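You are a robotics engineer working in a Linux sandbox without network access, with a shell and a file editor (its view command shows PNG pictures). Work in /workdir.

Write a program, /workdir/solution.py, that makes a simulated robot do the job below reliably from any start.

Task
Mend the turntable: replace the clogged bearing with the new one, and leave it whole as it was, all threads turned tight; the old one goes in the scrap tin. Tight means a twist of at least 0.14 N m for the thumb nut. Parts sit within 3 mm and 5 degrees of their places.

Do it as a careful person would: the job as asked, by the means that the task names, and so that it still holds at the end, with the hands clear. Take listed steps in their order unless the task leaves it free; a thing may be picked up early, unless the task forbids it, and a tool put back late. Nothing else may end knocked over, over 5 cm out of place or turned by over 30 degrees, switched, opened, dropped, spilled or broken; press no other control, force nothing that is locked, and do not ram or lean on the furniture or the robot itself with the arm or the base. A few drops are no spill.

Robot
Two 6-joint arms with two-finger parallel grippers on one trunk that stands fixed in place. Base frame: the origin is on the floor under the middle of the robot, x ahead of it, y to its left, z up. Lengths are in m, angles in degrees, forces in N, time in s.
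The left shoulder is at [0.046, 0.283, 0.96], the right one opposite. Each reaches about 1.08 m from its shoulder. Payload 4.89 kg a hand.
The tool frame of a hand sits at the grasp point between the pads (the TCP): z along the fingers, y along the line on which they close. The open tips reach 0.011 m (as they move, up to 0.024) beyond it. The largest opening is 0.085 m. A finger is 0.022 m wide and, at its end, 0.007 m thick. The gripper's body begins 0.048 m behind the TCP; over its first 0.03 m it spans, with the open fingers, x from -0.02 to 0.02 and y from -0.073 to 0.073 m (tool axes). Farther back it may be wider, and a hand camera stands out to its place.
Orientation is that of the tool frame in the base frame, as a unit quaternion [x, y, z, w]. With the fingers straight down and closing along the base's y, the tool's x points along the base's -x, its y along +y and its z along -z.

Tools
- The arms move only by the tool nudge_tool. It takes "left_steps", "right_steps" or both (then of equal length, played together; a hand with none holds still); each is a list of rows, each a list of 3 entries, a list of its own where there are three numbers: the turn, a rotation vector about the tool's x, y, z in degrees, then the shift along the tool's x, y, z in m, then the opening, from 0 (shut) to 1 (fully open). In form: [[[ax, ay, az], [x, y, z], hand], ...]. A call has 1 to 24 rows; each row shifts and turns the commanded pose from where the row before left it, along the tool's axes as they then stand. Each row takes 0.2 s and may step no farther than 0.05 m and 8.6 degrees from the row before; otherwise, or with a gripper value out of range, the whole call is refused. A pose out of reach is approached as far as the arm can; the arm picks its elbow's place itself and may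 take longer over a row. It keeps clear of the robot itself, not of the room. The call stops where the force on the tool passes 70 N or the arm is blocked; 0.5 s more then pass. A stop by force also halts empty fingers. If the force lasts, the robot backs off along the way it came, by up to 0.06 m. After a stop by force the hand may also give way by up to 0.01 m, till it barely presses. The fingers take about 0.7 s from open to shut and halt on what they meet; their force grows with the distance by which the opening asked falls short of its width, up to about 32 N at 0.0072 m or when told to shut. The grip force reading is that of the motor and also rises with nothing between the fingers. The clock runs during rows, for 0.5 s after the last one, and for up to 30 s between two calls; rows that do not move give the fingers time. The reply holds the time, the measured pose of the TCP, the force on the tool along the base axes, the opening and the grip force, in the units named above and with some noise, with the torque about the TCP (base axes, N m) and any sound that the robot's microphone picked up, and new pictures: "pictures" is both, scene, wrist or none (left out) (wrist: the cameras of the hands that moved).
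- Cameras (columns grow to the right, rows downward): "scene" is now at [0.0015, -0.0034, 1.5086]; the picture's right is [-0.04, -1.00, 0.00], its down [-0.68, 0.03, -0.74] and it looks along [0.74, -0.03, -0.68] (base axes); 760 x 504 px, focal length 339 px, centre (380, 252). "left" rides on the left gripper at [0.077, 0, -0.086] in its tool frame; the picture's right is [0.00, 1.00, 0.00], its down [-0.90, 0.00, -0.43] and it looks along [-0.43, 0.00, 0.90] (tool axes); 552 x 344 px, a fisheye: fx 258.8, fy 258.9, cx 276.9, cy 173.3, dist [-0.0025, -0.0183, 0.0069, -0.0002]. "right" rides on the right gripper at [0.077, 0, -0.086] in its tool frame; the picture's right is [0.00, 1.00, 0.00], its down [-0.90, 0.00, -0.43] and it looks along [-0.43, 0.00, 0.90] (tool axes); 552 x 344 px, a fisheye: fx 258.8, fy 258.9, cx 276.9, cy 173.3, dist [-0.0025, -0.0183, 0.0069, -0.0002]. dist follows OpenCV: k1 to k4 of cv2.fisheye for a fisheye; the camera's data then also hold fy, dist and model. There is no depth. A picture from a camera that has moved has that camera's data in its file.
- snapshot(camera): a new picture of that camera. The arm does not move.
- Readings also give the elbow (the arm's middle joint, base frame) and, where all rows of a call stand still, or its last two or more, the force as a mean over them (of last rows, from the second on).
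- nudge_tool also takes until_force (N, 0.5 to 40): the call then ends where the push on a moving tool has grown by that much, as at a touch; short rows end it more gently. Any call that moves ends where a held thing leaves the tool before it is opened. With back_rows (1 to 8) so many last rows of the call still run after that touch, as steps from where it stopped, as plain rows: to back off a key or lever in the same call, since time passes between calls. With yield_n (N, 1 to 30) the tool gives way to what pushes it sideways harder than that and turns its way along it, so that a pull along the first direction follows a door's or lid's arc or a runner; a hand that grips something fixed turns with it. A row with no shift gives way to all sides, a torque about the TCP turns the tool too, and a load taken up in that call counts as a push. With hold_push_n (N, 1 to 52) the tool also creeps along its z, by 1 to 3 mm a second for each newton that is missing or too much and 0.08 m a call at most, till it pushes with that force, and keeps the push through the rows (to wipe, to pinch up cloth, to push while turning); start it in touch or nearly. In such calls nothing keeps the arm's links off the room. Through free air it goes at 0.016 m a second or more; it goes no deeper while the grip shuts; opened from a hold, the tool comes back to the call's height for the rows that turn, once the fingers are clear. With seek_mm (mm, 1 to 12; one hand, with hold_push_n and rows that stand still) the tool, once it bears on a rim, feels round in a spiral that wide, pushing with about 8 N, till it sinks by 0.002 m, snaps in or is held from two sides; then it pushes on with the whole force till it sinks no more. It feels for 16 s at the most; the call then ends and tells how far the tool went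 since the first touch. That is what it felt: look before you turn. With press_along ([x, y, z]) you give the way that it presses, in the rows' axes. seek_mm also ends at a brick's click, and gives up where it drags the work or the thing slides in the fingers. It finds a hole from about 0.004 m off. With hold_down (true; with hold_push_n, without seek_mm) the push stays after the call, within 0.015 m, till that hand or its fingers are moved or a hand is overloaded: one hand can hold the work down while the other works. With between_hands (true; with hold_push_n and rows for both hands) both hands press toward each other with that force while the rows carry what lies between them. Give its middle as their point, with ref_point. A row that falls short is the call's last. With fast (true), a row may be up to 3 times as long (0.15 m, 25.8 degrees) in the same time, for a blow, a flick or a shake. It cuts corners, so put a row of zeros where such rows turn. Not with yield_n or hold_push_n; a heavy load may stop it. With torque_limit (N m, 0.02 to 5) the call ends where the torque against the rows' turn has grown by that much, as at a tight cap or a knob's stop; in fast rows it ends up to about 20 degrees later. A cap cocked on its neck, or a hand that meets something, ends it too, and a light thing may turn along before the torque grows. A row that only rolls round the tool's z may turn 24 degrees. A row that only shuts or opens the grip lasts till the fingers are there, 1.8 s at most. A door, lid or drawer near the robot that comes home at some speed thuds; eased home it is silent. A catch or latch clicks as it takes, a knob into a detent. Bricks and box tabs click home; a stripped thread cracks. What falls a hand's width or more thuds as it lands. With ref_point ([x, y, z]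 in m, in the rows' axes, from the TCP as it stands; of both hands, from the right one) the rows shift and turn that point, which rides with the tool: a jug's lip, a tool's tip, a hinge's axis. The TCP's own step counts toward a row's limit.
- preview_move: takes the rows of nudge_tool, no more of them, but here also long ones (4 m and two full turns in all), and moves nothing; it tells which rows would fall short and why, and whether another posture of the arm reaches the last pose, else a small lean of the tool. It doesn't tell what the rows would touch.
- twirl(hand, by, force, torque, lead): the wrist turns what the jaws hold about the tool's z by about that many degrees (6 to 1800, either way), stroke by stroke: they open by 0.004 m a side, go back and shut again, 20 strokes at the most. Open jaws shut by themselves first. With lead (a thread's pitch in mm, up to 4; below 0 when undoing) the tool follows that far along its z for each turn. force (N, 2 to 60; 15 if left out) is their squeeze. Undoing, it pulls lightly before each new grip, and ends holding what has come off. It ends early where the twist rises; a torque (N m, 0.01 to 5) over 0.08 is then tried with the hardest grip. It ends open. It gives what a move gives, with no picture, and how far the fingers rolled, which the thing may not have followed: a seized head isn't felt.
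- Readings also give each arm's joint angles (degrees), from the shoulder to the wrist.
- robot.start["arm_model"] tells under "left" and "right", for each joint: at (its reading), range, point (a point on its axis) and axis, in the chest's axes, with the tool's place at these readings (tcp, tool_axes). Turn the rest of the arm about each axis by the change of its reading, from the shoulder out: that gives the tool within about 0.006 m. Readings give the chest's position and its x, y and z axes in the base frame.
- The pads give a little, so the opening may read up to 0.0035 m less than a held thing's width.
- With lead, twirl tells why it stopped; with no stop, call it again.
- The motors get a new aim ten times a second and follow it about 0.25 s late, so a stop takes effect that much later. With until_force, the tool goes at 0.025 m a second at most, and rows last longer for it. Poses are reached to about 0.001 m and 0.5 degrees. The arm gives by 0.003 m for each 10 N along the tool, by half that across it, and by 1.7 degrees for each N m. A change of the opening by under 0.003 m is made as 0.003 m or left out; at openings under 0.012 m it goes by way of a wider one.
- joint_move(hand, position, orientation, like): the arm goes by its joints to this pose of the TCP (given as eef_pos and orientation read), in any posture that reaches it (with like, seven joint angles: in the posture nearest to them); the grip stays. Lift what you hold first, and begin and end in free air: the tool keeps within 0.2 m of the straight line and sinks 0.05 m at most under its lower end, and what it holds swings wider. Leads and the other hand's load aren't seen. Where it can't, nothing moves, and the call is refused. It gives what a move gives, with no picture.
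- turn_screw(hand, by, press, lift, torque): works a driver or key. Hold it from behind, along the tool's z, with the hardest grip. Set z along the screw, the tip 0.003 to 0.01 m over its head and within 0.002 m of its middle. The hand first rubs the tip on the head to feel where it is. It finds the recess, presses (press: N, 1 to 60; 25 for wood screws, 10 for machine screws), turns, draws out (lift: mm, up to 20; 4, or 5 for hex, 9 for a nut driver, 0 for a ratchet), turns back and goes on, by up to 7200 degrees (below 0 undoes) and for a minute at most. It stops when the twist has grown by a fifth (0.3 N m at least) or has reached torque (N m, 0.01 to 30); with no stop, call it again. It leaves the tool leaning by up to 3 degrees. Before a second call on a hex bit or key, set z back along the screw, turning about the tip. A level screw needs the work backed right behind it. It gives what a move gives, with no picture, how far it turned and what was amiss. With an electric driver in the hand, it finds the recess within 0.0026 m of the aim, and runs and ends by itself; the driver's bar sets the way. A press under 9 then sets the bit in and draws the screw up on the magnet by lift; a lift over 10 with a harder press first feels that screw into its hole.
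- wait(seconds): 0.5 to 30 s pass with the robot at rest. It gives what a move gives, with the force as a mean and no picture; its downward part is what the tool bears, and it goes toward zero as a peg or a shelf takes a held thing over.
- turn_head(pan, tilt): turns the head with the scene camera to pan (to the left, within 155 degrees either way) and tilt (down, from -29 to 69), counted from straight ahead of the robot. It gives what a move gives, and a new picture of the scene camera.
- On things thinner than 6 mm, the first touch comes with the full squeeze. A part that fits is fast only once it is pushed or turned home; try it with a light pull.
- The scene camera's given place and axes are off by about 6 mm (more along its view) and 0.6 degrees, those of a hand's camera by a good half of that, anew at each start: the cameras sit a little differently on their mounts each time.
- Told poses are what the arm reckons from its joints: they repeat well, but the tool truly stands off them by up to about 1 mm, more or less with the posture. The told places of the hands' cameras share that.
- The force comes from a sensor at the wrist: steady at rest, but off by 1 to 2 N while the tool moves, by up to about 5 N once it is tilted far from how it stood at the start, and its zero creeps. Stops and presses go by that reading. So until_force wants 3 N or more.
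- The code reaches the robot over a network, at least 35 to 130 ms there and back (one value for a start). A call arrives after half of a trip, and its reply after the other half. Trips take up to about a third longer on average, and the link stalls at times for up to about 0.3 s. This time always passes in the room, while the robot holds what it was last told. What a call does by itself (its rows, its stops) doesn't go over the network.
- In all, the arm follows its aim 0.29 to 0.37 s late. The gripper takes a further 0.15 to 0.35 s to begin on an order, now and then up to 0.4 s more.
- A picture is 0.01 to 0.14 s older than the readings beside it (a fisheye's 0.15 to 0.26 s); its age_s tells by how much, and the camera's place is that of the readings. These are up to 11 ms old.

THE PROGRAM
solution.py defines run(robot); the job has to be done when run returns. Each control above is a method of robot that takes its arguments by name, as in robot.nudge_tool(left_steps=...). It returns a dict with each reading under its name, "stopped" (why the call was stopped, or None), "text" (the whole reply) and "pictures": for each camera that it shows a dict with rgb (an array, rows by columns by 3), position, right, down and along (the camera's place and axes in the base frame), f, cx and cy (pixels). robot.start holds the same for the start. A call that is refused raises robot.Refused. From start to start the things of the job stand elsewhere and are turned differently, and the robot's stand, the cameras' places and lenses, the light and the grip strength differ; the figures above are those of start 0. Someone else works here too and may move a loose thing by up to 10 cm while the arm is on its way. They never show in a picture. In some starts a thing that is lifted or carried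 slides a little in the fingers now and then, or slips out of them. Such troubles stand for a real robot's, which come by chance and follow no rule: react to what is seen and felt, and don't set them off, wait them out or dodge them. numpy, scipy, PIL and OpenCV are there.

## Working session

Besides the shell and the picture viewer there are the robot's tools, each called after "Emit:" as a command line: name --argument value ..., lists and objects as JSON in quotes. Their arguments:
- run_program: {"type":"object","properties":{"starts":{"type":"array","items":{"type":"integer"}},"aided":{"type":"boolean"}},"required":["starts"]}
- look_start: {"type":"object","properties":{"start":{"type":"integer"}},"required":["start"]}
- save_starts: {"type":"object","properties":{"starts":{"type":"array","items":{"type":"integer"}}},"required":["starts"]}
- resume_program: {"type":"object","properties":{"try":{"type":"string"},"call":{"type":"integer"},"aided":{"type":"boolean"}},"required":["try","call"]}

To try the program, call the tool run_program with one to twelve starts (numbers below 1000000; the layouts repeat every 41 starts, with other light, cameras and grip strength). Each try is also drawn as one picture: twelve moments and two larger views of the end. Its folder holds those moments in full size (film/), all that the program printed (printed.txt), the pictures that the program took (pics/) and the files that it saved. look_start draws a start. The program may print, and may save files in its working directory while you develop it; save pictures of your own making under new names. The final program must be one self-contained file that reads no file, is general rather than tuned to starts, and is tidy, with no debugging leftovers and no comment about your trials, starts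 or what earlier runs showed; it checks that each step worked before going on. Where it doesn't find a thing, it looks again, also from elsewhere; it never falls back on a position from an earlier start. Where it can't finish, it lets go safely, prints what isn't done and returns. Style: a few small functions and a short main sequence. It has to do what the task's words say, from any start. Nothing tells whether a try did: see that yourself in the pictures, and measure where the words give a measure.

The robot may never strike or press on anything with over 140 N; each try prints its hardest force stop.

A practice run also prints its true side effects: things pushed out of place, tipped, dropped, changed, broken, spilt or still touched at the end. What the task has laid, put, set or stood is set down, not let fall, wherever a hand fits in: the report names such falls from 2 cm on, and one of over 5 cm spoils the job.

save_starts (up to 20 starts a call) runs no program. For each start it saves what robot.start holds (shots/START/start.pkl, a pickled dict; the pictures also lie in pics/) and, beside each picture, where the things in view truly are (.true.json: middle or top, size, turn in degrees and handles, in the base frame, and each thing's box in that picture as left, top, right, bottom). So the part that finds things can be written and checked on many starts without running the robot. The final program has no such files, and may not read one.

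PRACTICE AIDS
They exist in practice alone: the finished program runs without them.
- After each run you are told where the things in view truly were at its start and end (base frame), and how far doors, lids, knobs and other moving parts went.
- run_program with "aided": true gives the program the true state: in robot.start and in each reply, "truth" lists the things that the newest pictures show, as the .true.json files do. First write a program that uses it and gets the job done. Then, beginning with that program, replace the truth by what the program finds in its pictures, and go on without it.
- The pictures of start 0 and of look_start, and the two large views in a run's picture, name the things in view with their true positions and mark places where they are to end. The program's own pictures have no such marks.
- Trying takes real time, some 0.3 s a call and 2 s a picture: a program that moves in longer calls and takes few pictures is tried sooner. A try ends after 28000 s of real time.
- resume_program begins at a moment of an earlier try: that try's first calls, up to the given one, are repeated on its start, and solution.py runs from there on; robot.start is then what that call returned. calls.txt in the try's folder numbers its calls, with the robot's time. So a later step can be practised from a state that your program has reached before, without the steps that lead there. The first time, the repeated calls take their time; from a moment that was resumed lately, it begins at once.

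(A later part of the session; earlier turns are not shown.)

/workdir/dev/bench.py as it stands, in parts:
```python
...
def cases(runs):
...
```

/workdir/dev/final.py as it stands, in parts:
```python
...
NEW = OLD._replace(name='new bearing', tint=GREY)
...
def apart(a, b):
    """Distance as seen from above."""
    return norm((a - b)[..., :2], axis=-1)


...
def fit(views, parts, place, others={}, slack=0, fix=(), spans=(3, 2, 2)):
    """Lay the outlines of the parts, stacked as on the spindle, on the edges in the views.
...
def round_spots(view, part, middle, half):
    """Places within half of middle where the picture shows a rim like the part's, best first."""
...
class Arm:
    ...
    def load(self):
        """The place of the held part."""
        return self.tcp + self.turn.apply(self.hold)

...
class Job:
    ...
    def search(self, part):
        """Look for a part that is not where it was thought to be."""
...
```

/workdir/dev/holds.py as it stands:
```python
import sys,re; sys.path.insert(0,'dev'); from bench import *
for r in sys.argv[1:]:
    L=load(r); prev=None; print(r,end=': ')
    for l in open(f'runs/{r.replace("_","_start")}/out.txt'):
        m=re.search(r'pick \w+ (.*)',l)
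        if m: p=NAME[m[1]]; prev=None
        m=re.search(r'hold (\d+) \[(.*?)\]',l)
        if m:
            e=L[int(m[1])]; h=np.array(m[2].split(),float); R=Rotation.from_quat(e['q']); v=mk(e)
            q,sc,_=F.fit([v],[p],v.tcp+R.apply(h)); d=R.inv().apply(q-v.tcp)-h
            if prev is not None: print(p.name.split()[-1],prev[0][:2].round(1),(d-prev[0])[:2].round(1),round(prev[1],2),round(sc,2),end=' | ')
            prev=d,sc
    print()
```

Emit:
run_program --starts '[0,1,3,4,5,7,10,11,12,14,15,16]' --aided true

```text
start 0: the program ran to its end; ended at 617 s after 398 calls; force stops 0; side effects: none; picture: runs/014_start0/film.png
truly, at the start (base frame, m): new bearing middle [0.735, 0.195, 0.756], turned -139.0 degrees; ringed plate middle [0.815, 0.0, 0.81], turned -90.0 degrees; cork chuck middle [0.815, 0.0, 0.822], turned -90.0 degrees; thumb nut middle [0.815, 0.0, 0.851], turned -90.0 degrees; scrap tin top [0.835, -0.24, 0.754], turned -90.0 degrees
truly, at the end (base frame, m): ringed plate middle [0.815, 0.0, 0.81], turned -90.0 degrees; cork chuck middle [0.814, -0.001, 0.822], turned -90.0 degrees; thumb nut middle [0.815, 0.0, 0.851], turned 156.0 degrees; clogged bearing middle [0.838, -0.24, 0.76], turned -105.0 degrees; scrap tin top [0.835, -0.24, 0.754], turned -90.0 degrees; scrap tin middle [0.835, -0.24, 0.762], turned -90.0 degrees
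The turntable is mended.

start 1: the program ran to its end; ended at 654 s after 406 calls; force stops 0; side effects: none; picture: runs/014_start1/film.png
truly, at the start (base frame, m): new bearing middle [0.893, 0.27, 0.756], turned 137.0 degrees; ringed plate middle [0.865, 0.1, 0.81], turned -90.0 degrees; cork chuck middle [0.865, 0.1, 0.822], turned -90.0 degrees; thumb nut middle [0.865, 0.1, 0.851], turned -90.0 degrees; scrap tin top [0.885, -0.14, 0.754], turned -90.0 degrees; scrap tin middle [0.885, -0.14, 0.762], turned -90.0 degrees; turntable foot middle [0.865, 0.1, 0.802], turned -90.0 degrees; repair ware board middle [0.845, 0.1, 0.745], turned -90.0 degrees
truly, at the end (base frame, m): ringed plate middle [0.865, 0.099, 0.81], turned -90.0 degrees; cork chuck middle [0.865, 0.1, 0.822], turned -90.0 degrees; thumb nut middle [0.865, 0.1, 0.851], turned 144.0 degrees; clogged bearing middle [0.889, -0.139, 0.76], turned -113.0 degrees; scrap tin top [0.885, -0.14, 0.754], turned -90.0 degrees
The turntable is mended.

start 3: the program ran to its end; ended at 608 s after 396 calls; force stops 0; side effects: none; picture: runs/014_start3/film.png
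truly, at the start (base frame, m): new bearing middle [0.77, 0.266, 0.756], turned 122.0 degrees; ringed plate middle [0.815, 0.0, 0.81], turned -90.0 degrees; cork chuck middle [0.815, 0.0, 0.822], turned -90.0 degrees; thumb nut middle [0.815, 0.0, 0.851], turned -90.0 degrees; scrap tin top [0.835, -0.24, 0.754], turned -90.0 degrees; turntable foot middle [0.815, 0.0, 0.802], turned -90.0 degrees; repair ware board middle [0.795, 0.0, 0.745], turned -90.0 degrees
truly, at the end (base frame, m): ringed plate middle [0.814, 0.0, 0.81], turned -90.0 degrees; cork chuck middle [0.815, 0.001, 0.822], turned -90.0 degrees; thumb nut middle [0.815, 0.0, 0.851], turned 159.0 degrees; clogged bearing middle [0.837, -0.239, 0.76], turned -106.0 degrees; scrap tin top [0.835, -0.24, 0.754], turned -90.0 degrees; scrap tin middle [0.835, -0.24, 0.762], turned -90.0 degrees
The turntable is mended.

start 4: the program ran to its end; ended at 778 s after 469 calls; force stops 0; side effects: none; picture: runs/014_start4/film.png
truly, at the start (base frame, m): new bearing middle [0.818, 0.231, 0.756], turned 142.0 degrees; ringed plate middle [0.815, 0.0, 0.81], turned -90.0 degrees; cork chuck middle [0.815, 0.0, 0.822], turned -90.0 degrees; thumb nut middle [0.815, 0.0, 0.851], turned -90.0 degrees; scrap tin top [0.835, -0.24, 0.754], turned -90.0 degrees; repair ware board middle [0.795, 0.0, 0.745], turned -90.0 degrees; turntable foot middle [0.815, 0.0, 0.802], turned -90.0 degrees; scrap tin middle [0.835, -0.24, 0.762], turned -90.0 degrees
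truly, at the end (base frame, m): ringed plate middle [0.816, 0.001, 0.81], turned -94.0 degrees; cork chuck middle [0.816, 0.001, 0.822], turned -90.0 degrees; thumb nut middle [0.815, 0.0, 0.851], turned 157.0 degrees; clogged bearing middle [0.838, -0.239, 0.76], turned -106.0 degrees; scrap tin top [0.835, -0.24, 0.754], turned -90.0 degrees; scrap tin middle [0.835, -0.24, 0.762], turned -90.0 degrees
Trouble: the dust cover is no longer in its place.
Trouble: the ringed plate did not go down the spindle.
The turntable is mended.

start 5: the program ran to its end; ended at 635 s after 410 calls; force stops 0; side effects: none; picture: runs/014_start5/film.png
truly, at the start (base frame, m): new bearing middle [0.741, 0.119, 0.756], turned -53.0 degrees; ringed plate middle [0.815, -0.05, 0.81], turned -90.0 degrees; cork chuck middle [0.815, -0.05, 0.822], turned -90.0 degrees; thumb nut middle [0.815, -0.05, 0.851], turned -90.0 degrees; scrap tin top [0.835, -0.29, 0.754], turned -90.0 degrees; scrap tin middle [0.835, -0.29, 0.762], turned -90.0 degrees
truly, at the end (base frame, m): new bearing middle [0.815, -0.05, 0.786], turned -69.0 degrees; ringed plate middle [0.814, -0.051, 0.81], turned -90.0 degrees; cork chuck middle [0.815, -0.051, 0.822], turned -90.0 degrees; thumb nut middle [0.815, -0.05, 0.851], turned 157.0 degrees; clogged bearing middle [0.837, -0.289, 0.76], turned -107.0 degrees; scrap tin top [0.835, -0.29, 0.754], turned -90.0 degrees; scrap tin middle [0.835, -0.29, 0.762], turned -90.0 degrees
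Trouble: the new bearing is no longer in its place.
The turntable is mended.

start 7: the program ran to its end; ended at 640 s after 395 calls; force stops 0; side effects: none; picture: runs/014_start7/film.png
truly, at the start (base frame, m): new bearing middle [0.865, 0.31, 0.756], turned -141.0 degrees; ringed plate middle [0.815, 0.05, 0.81], turned -90.0 degrees; cork chuck middle [0.815, 0.05, 0.822], turned -90.0 degrees; thumb nut middle [0.815, 0.05, 0.851], turned -90.0 degrees; scrap tin top [0.835, -0.19, 0.754], turned -90.0 degrees; scrap tin middle [0.835, -0.19, 0.762], turned -90.0 degrees; turntable foot middle [0.815, 0.05, 0.802], turned -90.0 degrees; repair ware board middle [0.795, 0.05, 0.745], turned -90.0 degrees
truly, at the end (base frame, m): ringed plate middle [0.815, 0.05, 0.81], turned -90.0 degrees; cork chuck middle [0.815, 0.05, 0.822], turned -91.0 degrees; thumb nut middle [0.815, 0.05, 0.851], turned 153.0 degrees; clogged bearing middle [0.839, -0.188, 0.76], turned -105.0 degrees; scrap tin top [0.835, -0.19, 0.754], turned -90.0 degrees; scrap tin middle [0.835, -0.19, 0.762], turned -90.0 degrees
The turntable is mended.

start 10: the program ran to its end; ended at 663 s after 411 calls; force stops 0; side effects: none; picture: runs/014_start10/film.png
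truly, at the start (base frame, m): new bearing middle [0.749, 0.209, 0.756], turned 95.0 degrees; ringed plate middle [0.815, 0.05, 0.81], turned -90.0 degrees; cork chuck middle [0.815, 0.05, 0.822], turned -90.0 degrees; thumb nut middle [0.815, 0.05, 0.851], turned -90.0 degrees; scrap tin top [0.835, -0.19, 0.754], turned -90.0 degrees; scrap tin middle [0.835, -0.19, 0.762], turned -90.0 degrees
truly, at the end (base frame, m): ringed plate middle [0.814, 0.049, 0.81], turned -90.0 degrees; cork chuck middle [0.814, 0.049, 0.822], turned -90.0 degrees; thumb nut middle [0.815, 0.05, 0.851], turned 88.0 degrees; clogged bearing middle [0.838, -0.189, 0.76], turned -106.0 degrees; scrap tin top [0.835, -0.19, 0.754], turned -90.0 degrees; scrap tin middle [0.835, -0.19, 0.762], turned -90.0 degrees
The turntable is mended.

start 11: the program ran to its end; ended at 640 s after 383 calls; force stops 0; side effects: none; picture: runs/014_start11/film.png
truly, at the start (base frame, m): new bearing middle [0.814, 0.249, 0.756], turned -17.0 degrees; ringed plate middle [0.815, 0.0, 0.81], turned -90.0 degrees; cork chuck middle [0.815, 0.0, 0.822], turned -90.0 degrees; thumb nut middle [0.815, 0.0, 0.851], turned -90.0 degrees; scrap tin top [0.835, -0.24, 0.754], turned -90.0 degrees; scrap tin middle [0.835, -0.24, 0.762], turned -90.0 degrees
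truly, at the end (base frame, m): ringed plate middle [0.816, 0.0, 0.81], turned -90.0 degrees; cork chuck middle [0.815, 0.0, 0.822], turned -90.0 degrees; thumb nut middle [0.815, 0.0, 0.851], turned 156.0 degrees; clogged bearing middle [0.838, -0.238, 0.76], turned -106.0 degrees; scrap tin top [0.835, -0.24, 0.754], turned -90.0 degrees; scrap tin middle [0.835, -0.24, 0.762], turned -90.0 degrees
The turntable is mended.

start 12: the program ran to its end; ended at 604 s after 406 calls; force stops 0; side effects: none; picture: runs/014_start12/film.png
truly, at the start (base frame, m): new bearing middle [0.835, 0.237, 0.756], turned -109.0 degrees; ringed plate middle [0.815, 0.0, 0.81], turned -90.0 degrees; cork chuck middle [0.815, 0.0, 0.822], turned -90.0 degrees; thumb nut middle [0.815, 0.0, 0.851], turned -90.0 degrees; scrap tin top [0.835, -0.24, 0.754], turned -90.0 degrees
truly, at the end (base frame, m): ringed plate middle [0.815, 0.0, 0.81], turned -90.0 degrees; cork chuck middle [0.815, 0.0, 0.822], turned -90.0 degrees; thumb nut middle [0.815, 0.0, 0.851], turned 154.0 degrees; clogged bearing middle [0.839, -0.239, 0.76], turned -105.0 degrees; scrap tin top [0.835, -0.24, 0.754], turned -90.0 degrees; scrap tin middle [0.835, -0.24, 0.762], turned -90.0 degrees
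The turntable is mended.

start 14: the program ran to its end; ended at 693 s after 443 calls; force stops 0; side effects: none; picture: runs/014_start14/film.png
truly, at the start (base frame, m): new bearing middle [0.902, 0.311, 0.756], turned -125.0 degrees; ringed plate middle [0.815, 0.05, 0.81], turned -90.0 degrees; cork chuck middle [0.815, 0.05, 0.822], turned -90.0 degrees; thumb nut middle [0.815, 0.05, 0.851], turned -90.0 degrees; scrap tin top [0.835, -0.19, 0.754], turned -90.0 degrees; scrap tin middle [0.835, -0.19, 0.762], turned -90.0 degrees
truly, at the end (base frame, m): ringed plate middle [0.814, 0.05, 0.81], turned -90.0 degrees; cork chuck middle [0.814, 0.051, 0.822], turned -90.0 degrees; thumb nut middle [0.815, 0.05, 0.851], turned 154.0 degrees; clogged bearing middle [0.838, -0.188, 0.76], turned -105.0 degrees; scrap tin top [0.835, -0.19, 0.754], turned -90.0 degrees; scrap tin middle [0.835, -0.19, 0.762], turned -90.0 degrees
The turntable is mended.

start 15: the program ran to its end; ended at 685 s after 432 calls; force stops 0; side effects: none; picture: runs/014_start15/film.png
truly, at the start (base frame, m): new bearing middle [0.874, 0.289, 0.756], turned 108.0 degrees; ringed plate middle [0.815, 0.1, 0.81], turned -90.0 degrees; cork chuck middle [0.815, 0.1, 0.822], turned -90.0 degrees; thumb nut middle [0.815, 0.1, 0.851], turned -90.0 degrees; scrap tin top [0.835, -0.14, 0.754], turned -90.0 degrees; repair ware board middle [0.795, 0.1, 0.745], turned -90.0 degrees; turntable foot middle [0.815, 0.1, 0.802], turned -90.0 degrees; scrap tin middle [0.835, -0.14, 0.762], turned -90.0 degrees
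truly, at the end (base frame, m): new bearing middle [0.815, 0.099, 0.786], turned 93.0 degrees; ringed plate middle [0.743, 0.264, 0.778], turned -82.0 degrees; cork chuck middle [0.675, 0.068, 0.769], turned -97.0 degrees; thumb nut middle [0.696, 0.154, 0.757], turned -8.0 degrees; clogged bearing middle [0.838, -0.141, 0.76], turned -112.0 degrees; scrap tin top [0.835, -0.14, 0.754], turned -90.0 degrees
Trouble: the new bearing slipped out of the fingers.
Trouble: the ringed plate slipped out of the fingers.
Trouble: the ringed plate was not found.
Trouble: the ringed plate was not found.
Trouble: the ringed plate was not found.
Trouble: the ringed plate was not found.
Trouble: the ringed plate was not found.
Given up: the ringed plate was not found. Not done: building the turntable up with the new bearing.

start 16: the program ran to its end; ended at 648 s after 407 calls; force stops 0; side effects: none; picture: runs/014_start16/film.png
truly, at the start (base frame, m): new bearing middle [0.881, 0.366, 0.756], turned 69.0 degrees; ringed plate middle [0.815, 0.1, 0.81], turned -90.0 degrees; cork chuck middle [0.815, 0.1, 0.822], turned -90.0 degrees; thumb nut middle [0.815, 0.1, 0.851], turned -90.0 degrees; scrap tin top [0.835, -0.14, 0.754], turned -90.0 degrees; scrap tin middle [0.835, -0.14, 0.762], turned -90.0 degrees; turntable foot middle [0.815, 0.1, 0.802], turned -90.0 degrees; repair ware board middle [0.795, 0.1, 0.745], turned -90.0 degrees
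truly, at the end (base frame, m): new bearing middle [0.815, 0.1, 0.786], turned 50.0 degrees; ringed plate middle [0.751, 0.259, 0.778], turned -80.0 degrees; cork chuck middle [0.675, 0.068, 0.769], turned -97.0 degrees; thumb nut middle [0.695, 0.152, 0.757], turned -7.0 degrees; clogged bearing middle [0.839, -0.141, 0.76], turned -112.0 degrees; scrap tin top [0.835, -0.14, 0.754], turned -90.0 degrees
Trouble: the ringed plate did not go down the spindle.
Trouble: the ringed plate is no longer in its place.
Trouble: the ringed plate was not found.
Trouble: the ringed plate was not found.
Trouble: the ringed plate was not found.
Trouble: the ringed plate was not found.
Given up: the ringed plate was not found. Not done: building the turntable up with the new bearing.
```

```bash
cd /workdir; f() { cut -c1-175 | sed 's/(left hand): the force on the tool changed by as much as was/force/; s/(left hand): the torque grew by the amount asked; the comm/torque/'; }; echo == 15; grep -B7 -A9 -m1 "TROUBLE" runs/014_start15/out.txt | f; grep -B6 -A6 "TROUBLE the ringed plate slipped" runs/014_start15/out.txt | f; echo == 16; grep -B10 -A14 -m1 "TROUBLE" runs/014_start16/out.txt | f; echo == 4; grep -B5 -A4 "TROUBLE" runs/014_start4/out.txt | f; echo == 10; sed -n '/screw_on/,$p' runs/014_start10/out.txt | f;  echo == 5; grep -B2 -A5 "TROUBLE" runs/014_start5/out.txt | f
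```

```text
== 15
 373.9  mount new bearing
 373.9   pick left new bearing
 382.8    spot 34 new bearing 15 [874.4 288.8 750.3] err [ 0.4 -0.2  0.3] 0
 386.9    spot 35 new bearing 5 [874.6 288.6 750.3] err [ 0.6 -0.4  0.3] 0
 392.5    grip [-0.7  0.  28.1] w 42.0
 393.4    hold 36 [-0.7  0.  28.1] seen [-0.6 -0.1 28.1] err [ 0.5 -0.   0.3] 0
 400.1    STOP row 5 (left hand): the held thing left the tool; the commanded p [] [873.8 287.9 848.1] F [-0.9, 0.6, 0.1] T [-0.08, -0.11, -0.02] w 0.0164
 400.1    TROUBLE the new bearing slipped out of the fingers
 400.1  make_safe
 403.3  mount new bearing
 403.3   search new bearing
 408.0    spot 37 new bearing 4 None true [874. 288. 750.] 0
 408.0    spot 37 new bearing 450 [872.1 288.9 750.3] err [-1.9  0.9  0.3] 0
 408.0   pick left new bearing
 417.5    spot 38 new bearing 15 [873.9 287.7 750.3] err [-0.1 -0.3  0.3] 0
 421.6    spot 39 new bearing 5 [874.3 287.7 750.3] err [ 0.3 -0.3  0.3] 0
 427.2    grip [ 0.4  0.  27.5] w 42.0
 453.0   pick left ringed plate
 459.8    spot 43 ringed plate 15 [743.2 264.3 763.3] err [ 0.2 -0.7  0.3] 0
 463.9    spot 44 ringed plate 5 [743.1 264.4 763.3] err [ 0.1 -0.6  0.3] 0
 469.6    grip [-0.1  0.  32.7] w 39.5
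 470.5    hold 45 [-0.1  0.  32.7] seen [-0.4  0.2 32.7] err [0.  0.  0.2] 0
 477.2    STOP row 6 (left hand): the held thing left the tool; the commanded p [] [743.5 264.3 873.2] F [0.0, 0.3, 0.0] T [-0.04, 0.03, -0.02] w 0.0224
 477.2    TROUBLE the ringed plate slipped out of the fingers
 477.2  make_safe
 480.2  mount ringed plate
 480.2   search ringed plate
 484.7    spot 46 ringed plate 4 None true [743. 264. 763.] 0
 484.7    spot 46 ringed plate 450 None true [743. 264. 763.] 0
 484.7    spot 46 ringed plate 450 None true [743. 264. 763.] 0
== 16
 431.1   spot 39 new bearing 3 [815.7  98.6 779.6] err [ 0.7 -1.4 -0.4] 0
 431.1  mount ringed plate
 431.1   pick left ringed plate
 437.6    spot 40 ringed plate 15 [751.7 258.  762.6] err [ 0.7 -2.  -0.4] 0
 441.8    spot 41 ringed plate 5 [751.8 258.3 762.6] err [ 0.8 -1.7 -0.4] 0
 447.4    grip [-0.1  0.  32.5] w 39.5
 448.3    hold 42 [-0.1  0.  32.5] seen [-0.1 -0.5 32.5] err [ 0.7 -1.1 -0.4] 0
 458.8   hold 43 [-0.1  0.  32.5] seen [ 0.1 -0.6 32.5] err [ 0.4 -0.7 -0.3] 0
 464.8    STOP row 21 (left hand): the force on the tool changed by as much as  [] [815.7  98.4 831.5] F [-0.2, 1.1, -4.6] T [-0.11, 0.01, 0.0] w 0.0395
 464.8   lowered 4.4 off [0.7 0. ]
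 464.8   TROUBLE the ringed plate did not go down the spindle
 464.8  make_safe
 464.8   put_down left [751.  258.6 749.6]
 473.3     STOP row 10 (left hand): the force on the tool changed by as much as  [] [751.4 258.6 795.1] F [-0.3, 0.5, -1.9] T [-0.07, -0.03, 0.0] w 0.0395
 473.3    lowered 13.0 off [ 0.6 -0. ]
 477.1  mount ringed plate
 477.1   pick left ringed plate
 483.2    spot 44 ringed plate 15 None true [751. 259. 763.] 0
 483.2    TROUBLE the ringed plate is no longer in its place
 483.2  make_safe
 485.3  mount ringed plate
 485.3   search ringed plate
 489.3    spot 45 ringed plate 4 None true [751. 259. 763.] 0
 489.3    spot 45 ringed plate 450 None true [751. 259. 763.] 0
 489.3    spot 45 ringed plate 450 None true [751. 259. 763.] 0
== 4
 433.0   foot [815.3   0.5 749.8] err [ 0.3  0.5 -0.2] None
 433.0   spot 38 new bearing 3 [815.    0.4 779.8] err [-0.   0.4 -0.2] 0
 433.0  mount dust cover
 433.0   pick left dust cover
 441.3    spot 39 dust cover 15 None true [675. 188. 750.] 0
 441.3    TROUBLE the dust cover is no longer in its place
 441.3  make_safe
 443.2  mount dust cover
 443.2   search dust cover
 447.5    spot 40 dust cover 4 None true [675. 188. 750.] 0
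--
 507.9    grip [-0.5 -0.  33. ] w 40.0
 508.9    hold 48 [-0.5 -0.  33. ] seen [-0.4 -0.1 33. ] err [ 1.1  0.3 -0.2] 0
 519.9   hold 49 [-0.5 -0.  33. ] seen [ 0.3 -0.5 33. ] err [1.3 0.3 4.1] 0
 528.7    STOP row 22 (left hand): the force on the tool changed by as much as  [] [815.7   0.9 832.2] F [0.0, 0.7, -1.5] T [-0.09, -0.02, 0.0] w 0.04
 528.7   lowered 4.4 off [ 0.2 -0.6]
 528.7   TROUBLE the ringed plate did not go down the spindle
 528.7  make_safe
 528.7   put_down left [747.4 268.6 749.8]
 538.6     STOP row 13 (left hand): the force on the tool changed by as much as  [] [747.2 268.4 787.1] F [0.5, 0.2, -1.7] T [0.07, 0.01, 0.03] w 0.04
 538.6    lowered 4.3 off [ 0.3 -0.3]
== 10
 513.5   screw_on left
 519.2     STOP row 8 (left hand): the force on the tool changed by as much as w [] [814.7  49.4 880. ] F [-0.1, 0.5, 0.6] T [0.01, -0.01, 0.0] w 0.0311
 519.2    lowered -0.4 off [-0.1  0.1]
 525.5     STOP row 5 (left hand): the force on the tool changed by as much as w [] [815.8  49.8 880. ] F [0.3, 0.2, 1.1] T [0.0, 0.11, 0.0] w 0.0311
 525.5    lowered -0.4 off [-0.2  0.5]
 531.8     STOP row 5 (left hand): the force on the tool changed by as much as w [] [816.   50.8 879.6] F [-0.1, 0.2, 0.4] T [-0.04, 0.03, 0.01] w 0.0311
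 531.8    lowered -0.8 off [0.6 0.5]
 538.2     STOP row 5 (left hand): the force on the tool changed by as much as w [] [814.5  50.6 877.3] F [4.2, 1.5, -3.8] T [-0.06, 0.07, 0.0] w 0.0311
 538.2    lowered -3.1 off [0.4 0.3]
 544.3    STOP row 5 (left hand): the force on the tool changed by as much as w [] [814.2  49.9 876.5] F [-0.7, 1.2, -1.0] T [-0.1, 0.06, 0.02] w 0.0311
 642.6    STOP row 7 torque [] [815.5  49.9 870.9] F [3.5, -0.2, 0.5] T [0.02, -0.1, -0.11] w 0.0319
 642.6     tighten left
 648.2      grip [ 0.1 -0.  27.9] w 31.6
 653.1    twist 0.22
 657.2    inspect
 659.3   foot [814.6  49.4 750. ] err [-0.4 -0.6 -0. ] None
 659.3   spot 50 thumb nut 3 [814.9  49.5 844. ] err [-0.1 -0.5 -0. ] 0
 659.3  make_safe
 663.3  END
== 5
 317.9    spot 31 new bearing 15 [741.1 118.2 749.6] err [ 0.1 -0.8 -0.4] 0
 322.0    spot 32 new bearing 5 None true [815.  90. 750.] 0
 322.0    TROUBLE the new bearing is no longer in its place
 322.0  make_safe
 324.7  mount new bearing
 324.7   search new bearing
 329.7    spot 33 new bearing 4 None true [815.  90. 750.] 0
 329.7    spot 33 new bearing 450 [815.7  88.8 749.6] err [ 0.7 -1.2 -0.4] 0
```

```bash
cd /workdir; for s in 0 1 3 4 5 7 10 11 12 14; do echo "== $s $(grep 'cal left' runs/014_start$s/out.txt | sed 's/.*err//')"; sed -n '/mount thumb nut/,/tighten/p' runs/014_start$s/out.txt | grep -E "hold|lowered|nut 5" | cut -c8-110 | sed 's/  */ /g' | tr '\n' ';'; echo; done; grep -A8 -m1 "park dust" runs/014_start4/out.txt | tail -3 | cut -c1-100; echo; echo slides; grep -H "hold" runs/014_*/out.txt | python3 -c "
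import sys,re
for l in sys.stdin:
    m=re.search(r'err \[(.*?)\] (\S+)',l)
    if m:
        e=[float(x) for x in m[1].split()]
        if abs(e[2])>1.8 or max(map(abs,e[:2]))>2 or m[2]!='0': print(l.strip()[5:140])
"; grep -H "heard" runs/014_*/out.txt | cut -c1-150; grep -h lowered runs/014_*/out.txt | awk '{printf "%s ",$3}'
```

```text
== 0  [-0.4 -0.1 -0.4] None
 spot 47 thumb nut 5 [698.4 59.7 749.6] err [ 0.4 -0.3 -0.4] 0; hold 48 [-0.2 -0. 26.2] seen [-0.2 -0.4 26.2] err [ 0.5 -0.2 -0.4] 0; hold 49 [-0.2 -0. 26.2] seen [ 0.5 -0. 26.2] err [-0.3 0.4 -0.4] 0; lowered -0.7 off [ 0.1 -0.1]; lowered -0.1 off [ 0.1 -0.3]; lowered -0.9 off [ 0.2 -0.3]; lowered -3.1 off [0.4 0.1];
== 1  [-0.1  0.2 -0. ] None
 spot 51 thumb nut 5 [742.3 138.9 750. ] err [ 0.3 -0.1 -0. ] 0; hold 52 [-0.1 0. 25.5] seen [-0.1 0.2 25.5] err [ 0.2 -0.4 -0. ] 0; hold 53 [-0.1 0. 25.5] seen [-0.1 0. 25.5] err [-1. 1. -0.] 0; lowered -3.1 off [-0.3 0.5];
== 3  [-0.8 -0.  -0.8] None
 spot 47 thumb nut 5 [698.8 59.8 749.2] err [-0.2 -0.2 -0.8] 0; hold 48 [ 0. -0. 26.1] seen [-0.2 0.1 26.1] err [-0.8 0.4 -0.8] 0; hold 49 [ 0. -0. 26.1] seen [ 0.1 -0.2 26.1] err [-0.5 -0.4 -0.8] 0; lowered -2.8 off [ 0.1 -0.1];
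== 4  [ 0.4  0.6 -0.2] None
 spot 61 thumb nut 5 [700. 60.3 749.8] err [ 1. 0.3 -0.2] 0; hold 62 [-0.8 0. 26.7] seen [-0.7 0.3 26.7] err [ 1. 0.2 -0.2] 0; hold 63 [-0.8 0. 26.7] seen [-1.1 -0. 26.7] err [-0. 0.2 -0.6] 0; lowered -2.9 off [-0.8 -0.5];
== 5  [0.  0.6 0.3] None
 spot 53 thumb nut 5 [ 699.4 -110.2 749.6] err [ 0.4 -0.2 -0.4] 0; hold 54 [-1. 0. 25.5] seen [-1. -0. 25.5] err [ 0.4 -0.4 -0.4] 0; hold 55 [-1. 0. 25.5] seen [-1.3 0.1 25.5] err [-0.1 -0.6 -0.5] 1; lowered -2.8 off [0.3 0.3];
== 7  [-0.1  0.   0.1] None
 spot 47 thumb nut 5 [700.9 109.5 750.1] err [ 0.9 -0.5 0.1] 0; hold 48 [-0.1 0. 25.7] seen [ 0. 0.5 25.7] err [ 0.9 -0.6 0.1] 0; hold 49 [-0.1 0. 25.7] seen [-0.1 -0.2 25.7] err [-0.9 0.7 -0.1] 1; lowered -2.9 off [-0.5 0.1];
== 10  [ 0.1 -0.1 -0. ] None
 spot 47 thumb nut 5 [699.9 109.1 750. ] err [ 0.9 -0.9 -0. ] 0; hold 48 [-0.1 0. 26.4] seen [ 0.1 -0.1 26.4] err [ 0.7 -0.3 -0. ] 0; hold 49 [-0.1 0. 26.4] seen [ 0.3 -0.1 26.4] err [-0.7 1.2 -0.7] 0; lowered -0.4 off [-0.1 0.1]; lowered -0.4 off [-0.2 0.5]; lowered -0.8 off [0.6 0.5]; lowered -3.1 off [0.4 0.3];
== 11  [ 0.1  0.  -0.7] None
 spot 47 thumb nut 5 [700. 59.8 749.3] err [-0. -0.2 -0.7] 0; hold 48 [-0. -0. 26.2] seen [-0.2 -0.2 26.2] err [-0. -0.2 -0.7] 0; hold 49 [-0. -0. 26.2] seen [ 0.2 0.3 26.2] err [-0.1 0.5 -0.9] 0; lowered -3.2 off [-0. 0.2];
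== 12  [ 0.   0.4 -0.7] None
 spot 47 thumb nut 5 [700.8 60.4 749.3] err [-0.2 0.4 -0.7] 0; hold 48 [-0.7 0. 26. ] seen [-0.7 0.1 26. ] err [-0.2 0.3 -0.7] 0; hold 49 [-0.7 0. 26. ] seen [-0.2 -0. 26. ] err [-0.8 0.5 -0.7] 1; lowered -3.0 off [-0.8 0.1];
== 14  [-0.2  0.6 -0.3] None
 spot 55 thumb nut 5 [700.2 110.5 749.7] err [ 0.2 0.5 -0.3] 0; hold 56 [ 0.3 -0. 26.3] seen [-0.1 -0.1 26.3] err [ 0.3 0.8 -0.3] 0; hold 57 [ 0.3 -0. 26.3] seen [ 0. 0.1 26.3] err [0.3 0.8 0.2] 0; lowered -2.9 off [0.1 0.2];
 322.7   put_down left [675.4 188.6 749.8]
 330.3     STOP row 14 (left hand): the force on the tool changed by as much as  [] [675.3 187.8 775
 330.3    lowered 0.2 off [-0.3 -0.5]

slides
014_start12/out.txt: 479.3   hold 49 [-0.7  0.  26. ] seen [-0.2 -0.  26. ] err [-0.8  0.5 -0.7] 1
014_start15/out.txt: 203.7    hold 17 [-0.3  0.  24.2] seen [-0.8  0.7 24.2] err [ 0.5 -0.3 -2.5] 1
014_start4/out.txt: 519.9   hold 49 [-0.5 -0.  33. ] seen [ 0.3 -0.5 33. ] err [1.3 0.3 4.1] 0
014_start5/out.txt: 186.6    hold 17 [ 0.4  0.  28.2] seen [ 1.   0.2 28.2] err [ 0.4 -0.4  0.6] 1
014_start5/out.txt: 528.5   hold 55 [-1.   0.  25.5] seen [-1.3  0.1 25.5] err [-0.1 -0.6 -0.5] 1
014_start7/out.txt: 212.4    hold 17 [-0.5 -0.  28. ] seen [-0.6  0.3 28. ] err [-0.1  0.2  1.2] 1
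014_start7/out.txt: 512.8   hold 49 [-0.1  0.  25.7] seen [-0.1 -0.2 25.7] err [-0.9  0.7 -0.1] 1
0.5 0.2 13.0 -0.1 -0.1 -0.3 0.0 -0.7 -0.1 -0.9 -3.1 0.4 0.0 13.2 0.2 0.2 -0.1 -0.2 0.1 -3.1 0.4 0.0 13.1 -0.2 -0.2 -0.0 0.0 -0.4 -0.4 -0.8 -3.1 0.5 0.3 13.1 -0.3 -0.2 -0.3 -0.2 -3.2 0.4 0.1 13.0 -0.4 -0.3 0.0 -0.0 -3.0 0.3 -0.2 0.5 -0.2 0.2 -0.3 0.2 -0.4 -0.3 -2.9 -0.3 0.2 12.9 -0.1 0.1 -0.4 0.7 0.0 13.2 -0.1 -0.1 0.2 4.4 13.0 0.4 -0.0 12.9 -0.1 -0.3 0.0 0.1 -2.8 0.4 0.2 -0.3 0.2 -0.2 0.1 -0.2 4.4 4.3 3.0 0.0 -2.9 0.4 0.1 12.8 0.1 0.2 0.1 1.7 -0.1 -2.8 0.5 -0.3 12.8 -0.2 0.0 0.1 0.2 -2.9 
```

```bash
cd /workdir; sed -i 's/q,sc,_=F.fit(\[v\],\[p\],v.tcp+R.apply(h))/q,sc,_=F.fit([v],[p],v.tcp+R.apply(h),slack=8,spans=(10,6,3,2,2))/; s/print(p.name.split()\[-1\],prev\[0\]\[:2\].round(1),(d-prev\[0\])\[:2\].round(1),round(prev\[1\],2),round(sc,2),end=. | .)/print(p.name.split()[-1][:3],(d-prev[0]).round(1),round(min(prev[1],sc),2),end="|")/' dev/holds.py; python3 dev/holds.py $(for s in 0 1 3 4 5 7 10 11 12 14 15 16; do echo 014_$s; done) | sed 's/  */ /g'; python3 dev/bench.py $(for s in 0 1 3 4 5 7 10 11 12 14 15 16; do echo 014_$s; done) | sed 's/  */ /g'; python3 dev/crop.py 014_4:39:COVER 014_4:48:PLATE 014_4:49:PLATE 014_10:49:NUT 014_15:44:PLATE
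```

```text
014_0: bea [ 0.3 0.2 -0.2] 0.75|pla [ 0.1 0.3 -0.2] 0.77|chu [-0.1 0.3 -0.1] 0.87|nut [ 0.7 0.4 -0. ] 0.9|
014_1: bea [ 0.1 -0.2 -0.1] 0.84|pla [-0. 0. -0.3] 0.84|chu [-0.2 -0. 0. ] 0.88|nut [-0. -0.2 -0.1] 0.94|
014_3: bea [ 4.4 0.5 -4.3] 0.7|pla [ 0.3 -0. 0.2] 0.84|chu [-0.1 0.1 -0.3] 0.93|nut [ 0.4 -0.3 -0. ] 0.96|
014_4: bea [0.2 0.2 0.2] 0.91|cov [-0.5 -0.2 0.2] 0.85|pla [ 0.3 -0.2 4.1] 0.85|pla [ 0.2 -0.2 0.3] 0.81|chu [-0.1 -0.2 0.1] 0.94|nut [-0.5 -0.3 0. ] 0.92|
014_5: bea [-0.3 0.1 0. ] 0.64|pla [0.1 0.1 0. ] 0.81|chu [-0.1 -0.2 0. ] 0.9|nut [-0. 0.1 -0.3] 0.9|
014_7: bea [-3.7 -0.1 3.5] 0.72|pla [ 0.2 -0.1 -0.2] 0.8|chu [-0.1 0. -0.1] 0.88|nut [-0.2 -0.6 0.1] 0.9|
014_10: bea [-0.6 0.6 0.5] 0.7|pla [ 0.1 0.2 -0.5] 0.72|chu [-0.4 0. -0. ] 0.87|nut [ 0.2 0. -0. ] 0.9|
014_11: bea [-2.8 -0.3 2.7] 0.79|pla [-0.1 -0.1 -0.7] 0.71|chu [-0.4 -0.3 0.1] 0.91|nut [0.1 0.4 0.3] 0.93|
014_12: bea [-0.1 0.1 -0.2] 0.85|pla [-0.1 -0.1 -0.2] 0.8|chu [-0.3 0.6 0.4] 0.93|nut [ 0.4 -0.1 0.3] 0.92|
014_14: bea [ 0.1 0.2 -0.2] 0.85|cov [ 0.6 -0.1 -0.3] 0.78|pla [ 0.1 -0.4 -0.5] 0.83|chu [ 0.3 0.2 -0.2] 0.92|nut [-0. 0.2 0.3] 0.96|
014_15: bea [-3.1 0.2 2.4] 0.64|
014_16: bea [-3.8 0.4 4. ] 0.74|pla [ 0.1 -0.1 -0. ] 0.79|
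 BAD 014_4 39 dust cover [-0.15 -0.7 0. ] 0.94 False
 BAD 014_15 42 new bearing [-0.34 0.05 0. ] 0.62 True
clogged bearing board far 15 mean [ 0.19 -0.11] sd [0.36 0.5 ] score min/med 0.9 0.96 wrong 0.28
clogged bearing board near 3 mean [-0.24 -0.6 ] sd [0.2 0.18] score min/med 0.88 0.98 wrong 0.26
clogged bearing spindle far 12 mean [ 0.13 -0.01] sd [0.34 0.27] score min/med 0.87 0.93 wrong 0.24
clogged bearing spindle near 12 mean [-0.18 -0.09] sd [0.3 0.28] score min/med 0.82 0.87 wrong 0.37
cork chuck board far 13 mean [-0.03 -0.08] sd [0.38 0.43] score min/med 0.9 0.99 wrong 0.32
cork chuck board near 7 mean [-0.07 -0.01] sd [0.32 0.32] score min/med 0.91 0.95 wrong 0.24
cork chuck spindle far 26 mean [-0.06 0.06] sd [0.29 0.24] score min/med 0.89 0.97 wrong 0.46
cork chuck spindle near 8 mean [-0.39 -0.02] sd [0.28 0.22] score min/med 0.89 0.95 wrong 0.34
dust cover board far 3 mean [-0.3 -0.48] sd [0.23 0.54] score min/med 0.9 0.91 wrong 0.14
dust cover board near 2 mean [-0.51 -0.06] sd [0.23 0.71] score min/med 0.8 0.85 wrong 0.23
dust cover spindle far 6 mean [-0.01 0.08] sd [0.22 0.13] score min/med 0.95 0.98 wrong 0.25
dust cover spindle near 2 mean [-0.18 0.04] sd [0.05 0.06] score min/med 0.96 0.98 wrong 0.29
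new bearing board far 15 mean [-0.07 0.07] sd [0.22 0.15] score min/med 0.75 0.88 wrong 0.25
new bearing board near 14 mean [-0.38 -0.02] sd [0.2 0.19] score min/med 0.74 0.91 wrong 0.3
new bearing spindle far 12 mean [-0.14 -0.11] sd [0.45 0.31] score min/med 0.62 0.76 wrong 0.32
ringed plate board far 14 mean [-0.02 -0.21] sd [0.34 0.3 ] score min/med 0.65 0.8 wrong 0.29
ringed plate board near 13 mean [-0.09 -0.18] sd [0.4 0.31] score min/med 0.7 0.81 wrong 0.26
ringed plate spindle far 23 mean [-0.07 -0.03] sd [0.23 0.3 ] score min/med 0.7 0.87 wrong 0.31
ringed plate spindle near 11 mean [-0.1 -0.04] sd [0.14 0.12] score min/med 0.71 0.85 wrong 0.3
thumb nut board far 10 mean [-0.23 -0.02] sd [0.28 0.22] score min/med 0.99 1.0 wrong 0.19
thumb nut board near 10 mean [-0.54 0.01] sd [0.4 0.21] score min/med 0.92 0.95 wrong 0.31
thumb nut spindle far 19 mean [-0.09 -0.01] sd [0.2 0.17] score min/med 0.8 0.91 wrong 0.36
thumb nut spindle near 15 mean [-0.06 -0.1 ] sd [0.23 0.15] score min/med 0.83 0.89 wrong 0.38
```

View /tmp/a.png

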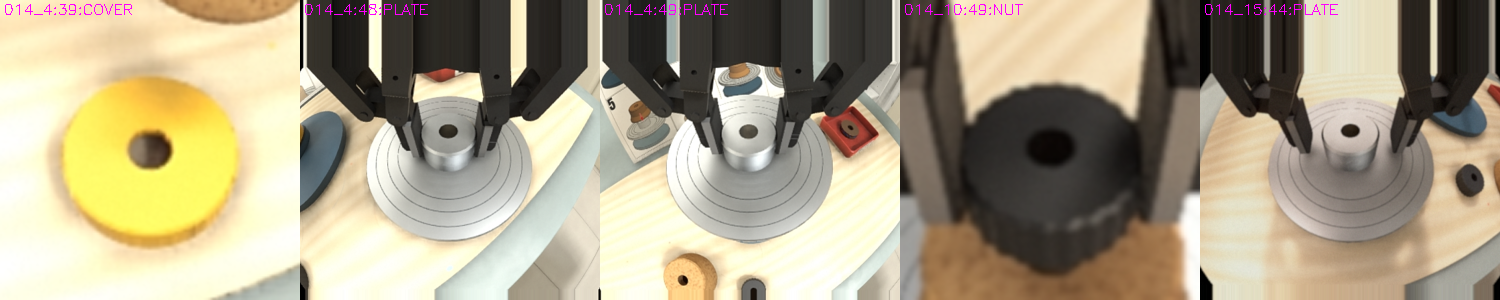

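```bash
cd /workdir; cat > dev/t5.py <<'E'
import sys,re; sys.path.insert(0,'dev'); from bench import *
runs=[f'014_{s}' for s in (0,1,3,4,5,7,10,11,12,14,15,16)]+[f'013_{s}' for s in (13,17,18,43)]
V={'sil':((21,0),(21,12)),'top':((20.6,11.8),(20.6,12)),'washer':((21,8.5),(21,12))}
for name,prof in V.items():
  for spans in ((10,6,3,2,2),(6,3,2,2)):
    p=F.NEW._replace(profile=prof); D=[]
    for r in runs:
        L=load(r); cur=None
        for l in open(f'runs/{r.replace("_","_start")}/out.txt'):
            m=re.search(r'pick \w+ (.*)',l)
            if m: cur=m[1]
            m=re.search(r'hold (\d+) \[(.*?)\]',l)
            if m and cur=='new bearing':
                e=L[int(m[1])]; h=np.array(m[2].split(),float); R=Rotation.from_quat(e['q']); v=mk(e)
                q,sc,_=F.fit([v],[p],v.tcp+R.apply(h),slack=8,spans=spans); D.append((*(R.inv().apply(q-v.tcp)-h),sc))
    D=np.array(D); print(name,spans,len(D),'med',np.median(D,0),'min',D.min(0),'max',D.max(0),'n>1.5',(abs(D[:,0])>1.5).sum())
  D=[]
  for r,i,e,pp,half,off in cases(runs):
    t=tp(e,pp)
    if pp is not F.NEW or t is None: continue
    t=t+off; t[2]=750+off[2]+(30 if t[2]>770 else 0); v=mk(e); others={NAME[k]:x for k,x in e['places'].items() if k!=p.name}
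    g=F.round_spots(v,p,t,15 if half<60 else 70)[:3]
    if not len(g): continue
    q,sc,_=max([F.fit([v],[p],x,others) for x in g],key=lambda f:f[1]); D.append((F.apart(q,t),sc,half))
  D=np.array(D)
  for k in (3,5,15,420): d=D[(D[:,2]==k)|((k==420)&(D[:,2]>400))]; print('   ',k,len(d),'err',np.percentile(d[:,0],[50,100]),'score',np.percentile(d[:,1],[0,10,50]))
E
python3 dev/t5.py
```

```text
sil (10, 6, 3, 2, 2) 34 med [ 0.12  0.   -0.05  0.83] min [-4.11 -0.76 -0.82  0.63] max [0.87 0.69 3.84 0.95] n>1.5 14
sil (6, 3, 2, 2) 34 med [ 0.24  0.04 -0.25  0.86] min [-3.47 -0.74 -1.58  0.65] max [1.25 0.5  3.43 0.96] n>1.5 6
    3 16 err [0.52 0.89] score [0.61 0.71 0.78]
    5 18 err [0.33 0.91] score [0.67 0.77 0.9 ]
    15 21 err [0.28 0.49] score [0.75 0.81 0.87]
    420 20 err [ 4.73 12.33] score [0.59 0.83 0.9 ]
top (10, 6, 3, 2, 2) 34 med [ 1.36  0.02 -1.69  0.86] min [ 0.04 -0.68 -6.31  0.46] max [ 5.53  0.63 -0.66  0.96] n>1.5 13
top (6, 3, 2, 2) 34 med [ 1.22  0.02 -1.61  0.86] min [ 0.05 -0.68 -4.82  0.46] max [ 4.21  0.48 -0.66  0.97] n>1.5 10
    3 16 err [0.82 0.99] score [0.65 0.68 0.73]
    5 18 err [0.43 0.95] score [0.61 0.63 0.72]
    15 21 err [0.37 1.32] score [0.47 0.58 0.75]
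    420 20 err [ 4.72 13.01] score [0.74 0.78 0.93]
washer (10, 6, 3, 2, 2) 34 med [ 0.56  0.05 -0.58  0.85] min [-0.2  -0.73 -1.51  0.71] max [1.44 0.45 0.15 0.92] n>1.5 0
washer (6, 3, 2, 2) 34 med [ 0.54  0.05 -0.58  0.86] min [-0.21 -0.73 -1.51  0.7 ] max [1.44 0.45 0.16 0.92] n>1.5 0
    3 16 err [0.67 1.12] score [0.7  0.73 0.84]
    5 18 err [0.39 0.95] score [0.71 0.78 0.85]
    15 21 err [0.32 0.47] score [0.67 0.75 0.81]
    420 20 err [ 4.82 13.69] score [0.6  0.67 0.74]
```

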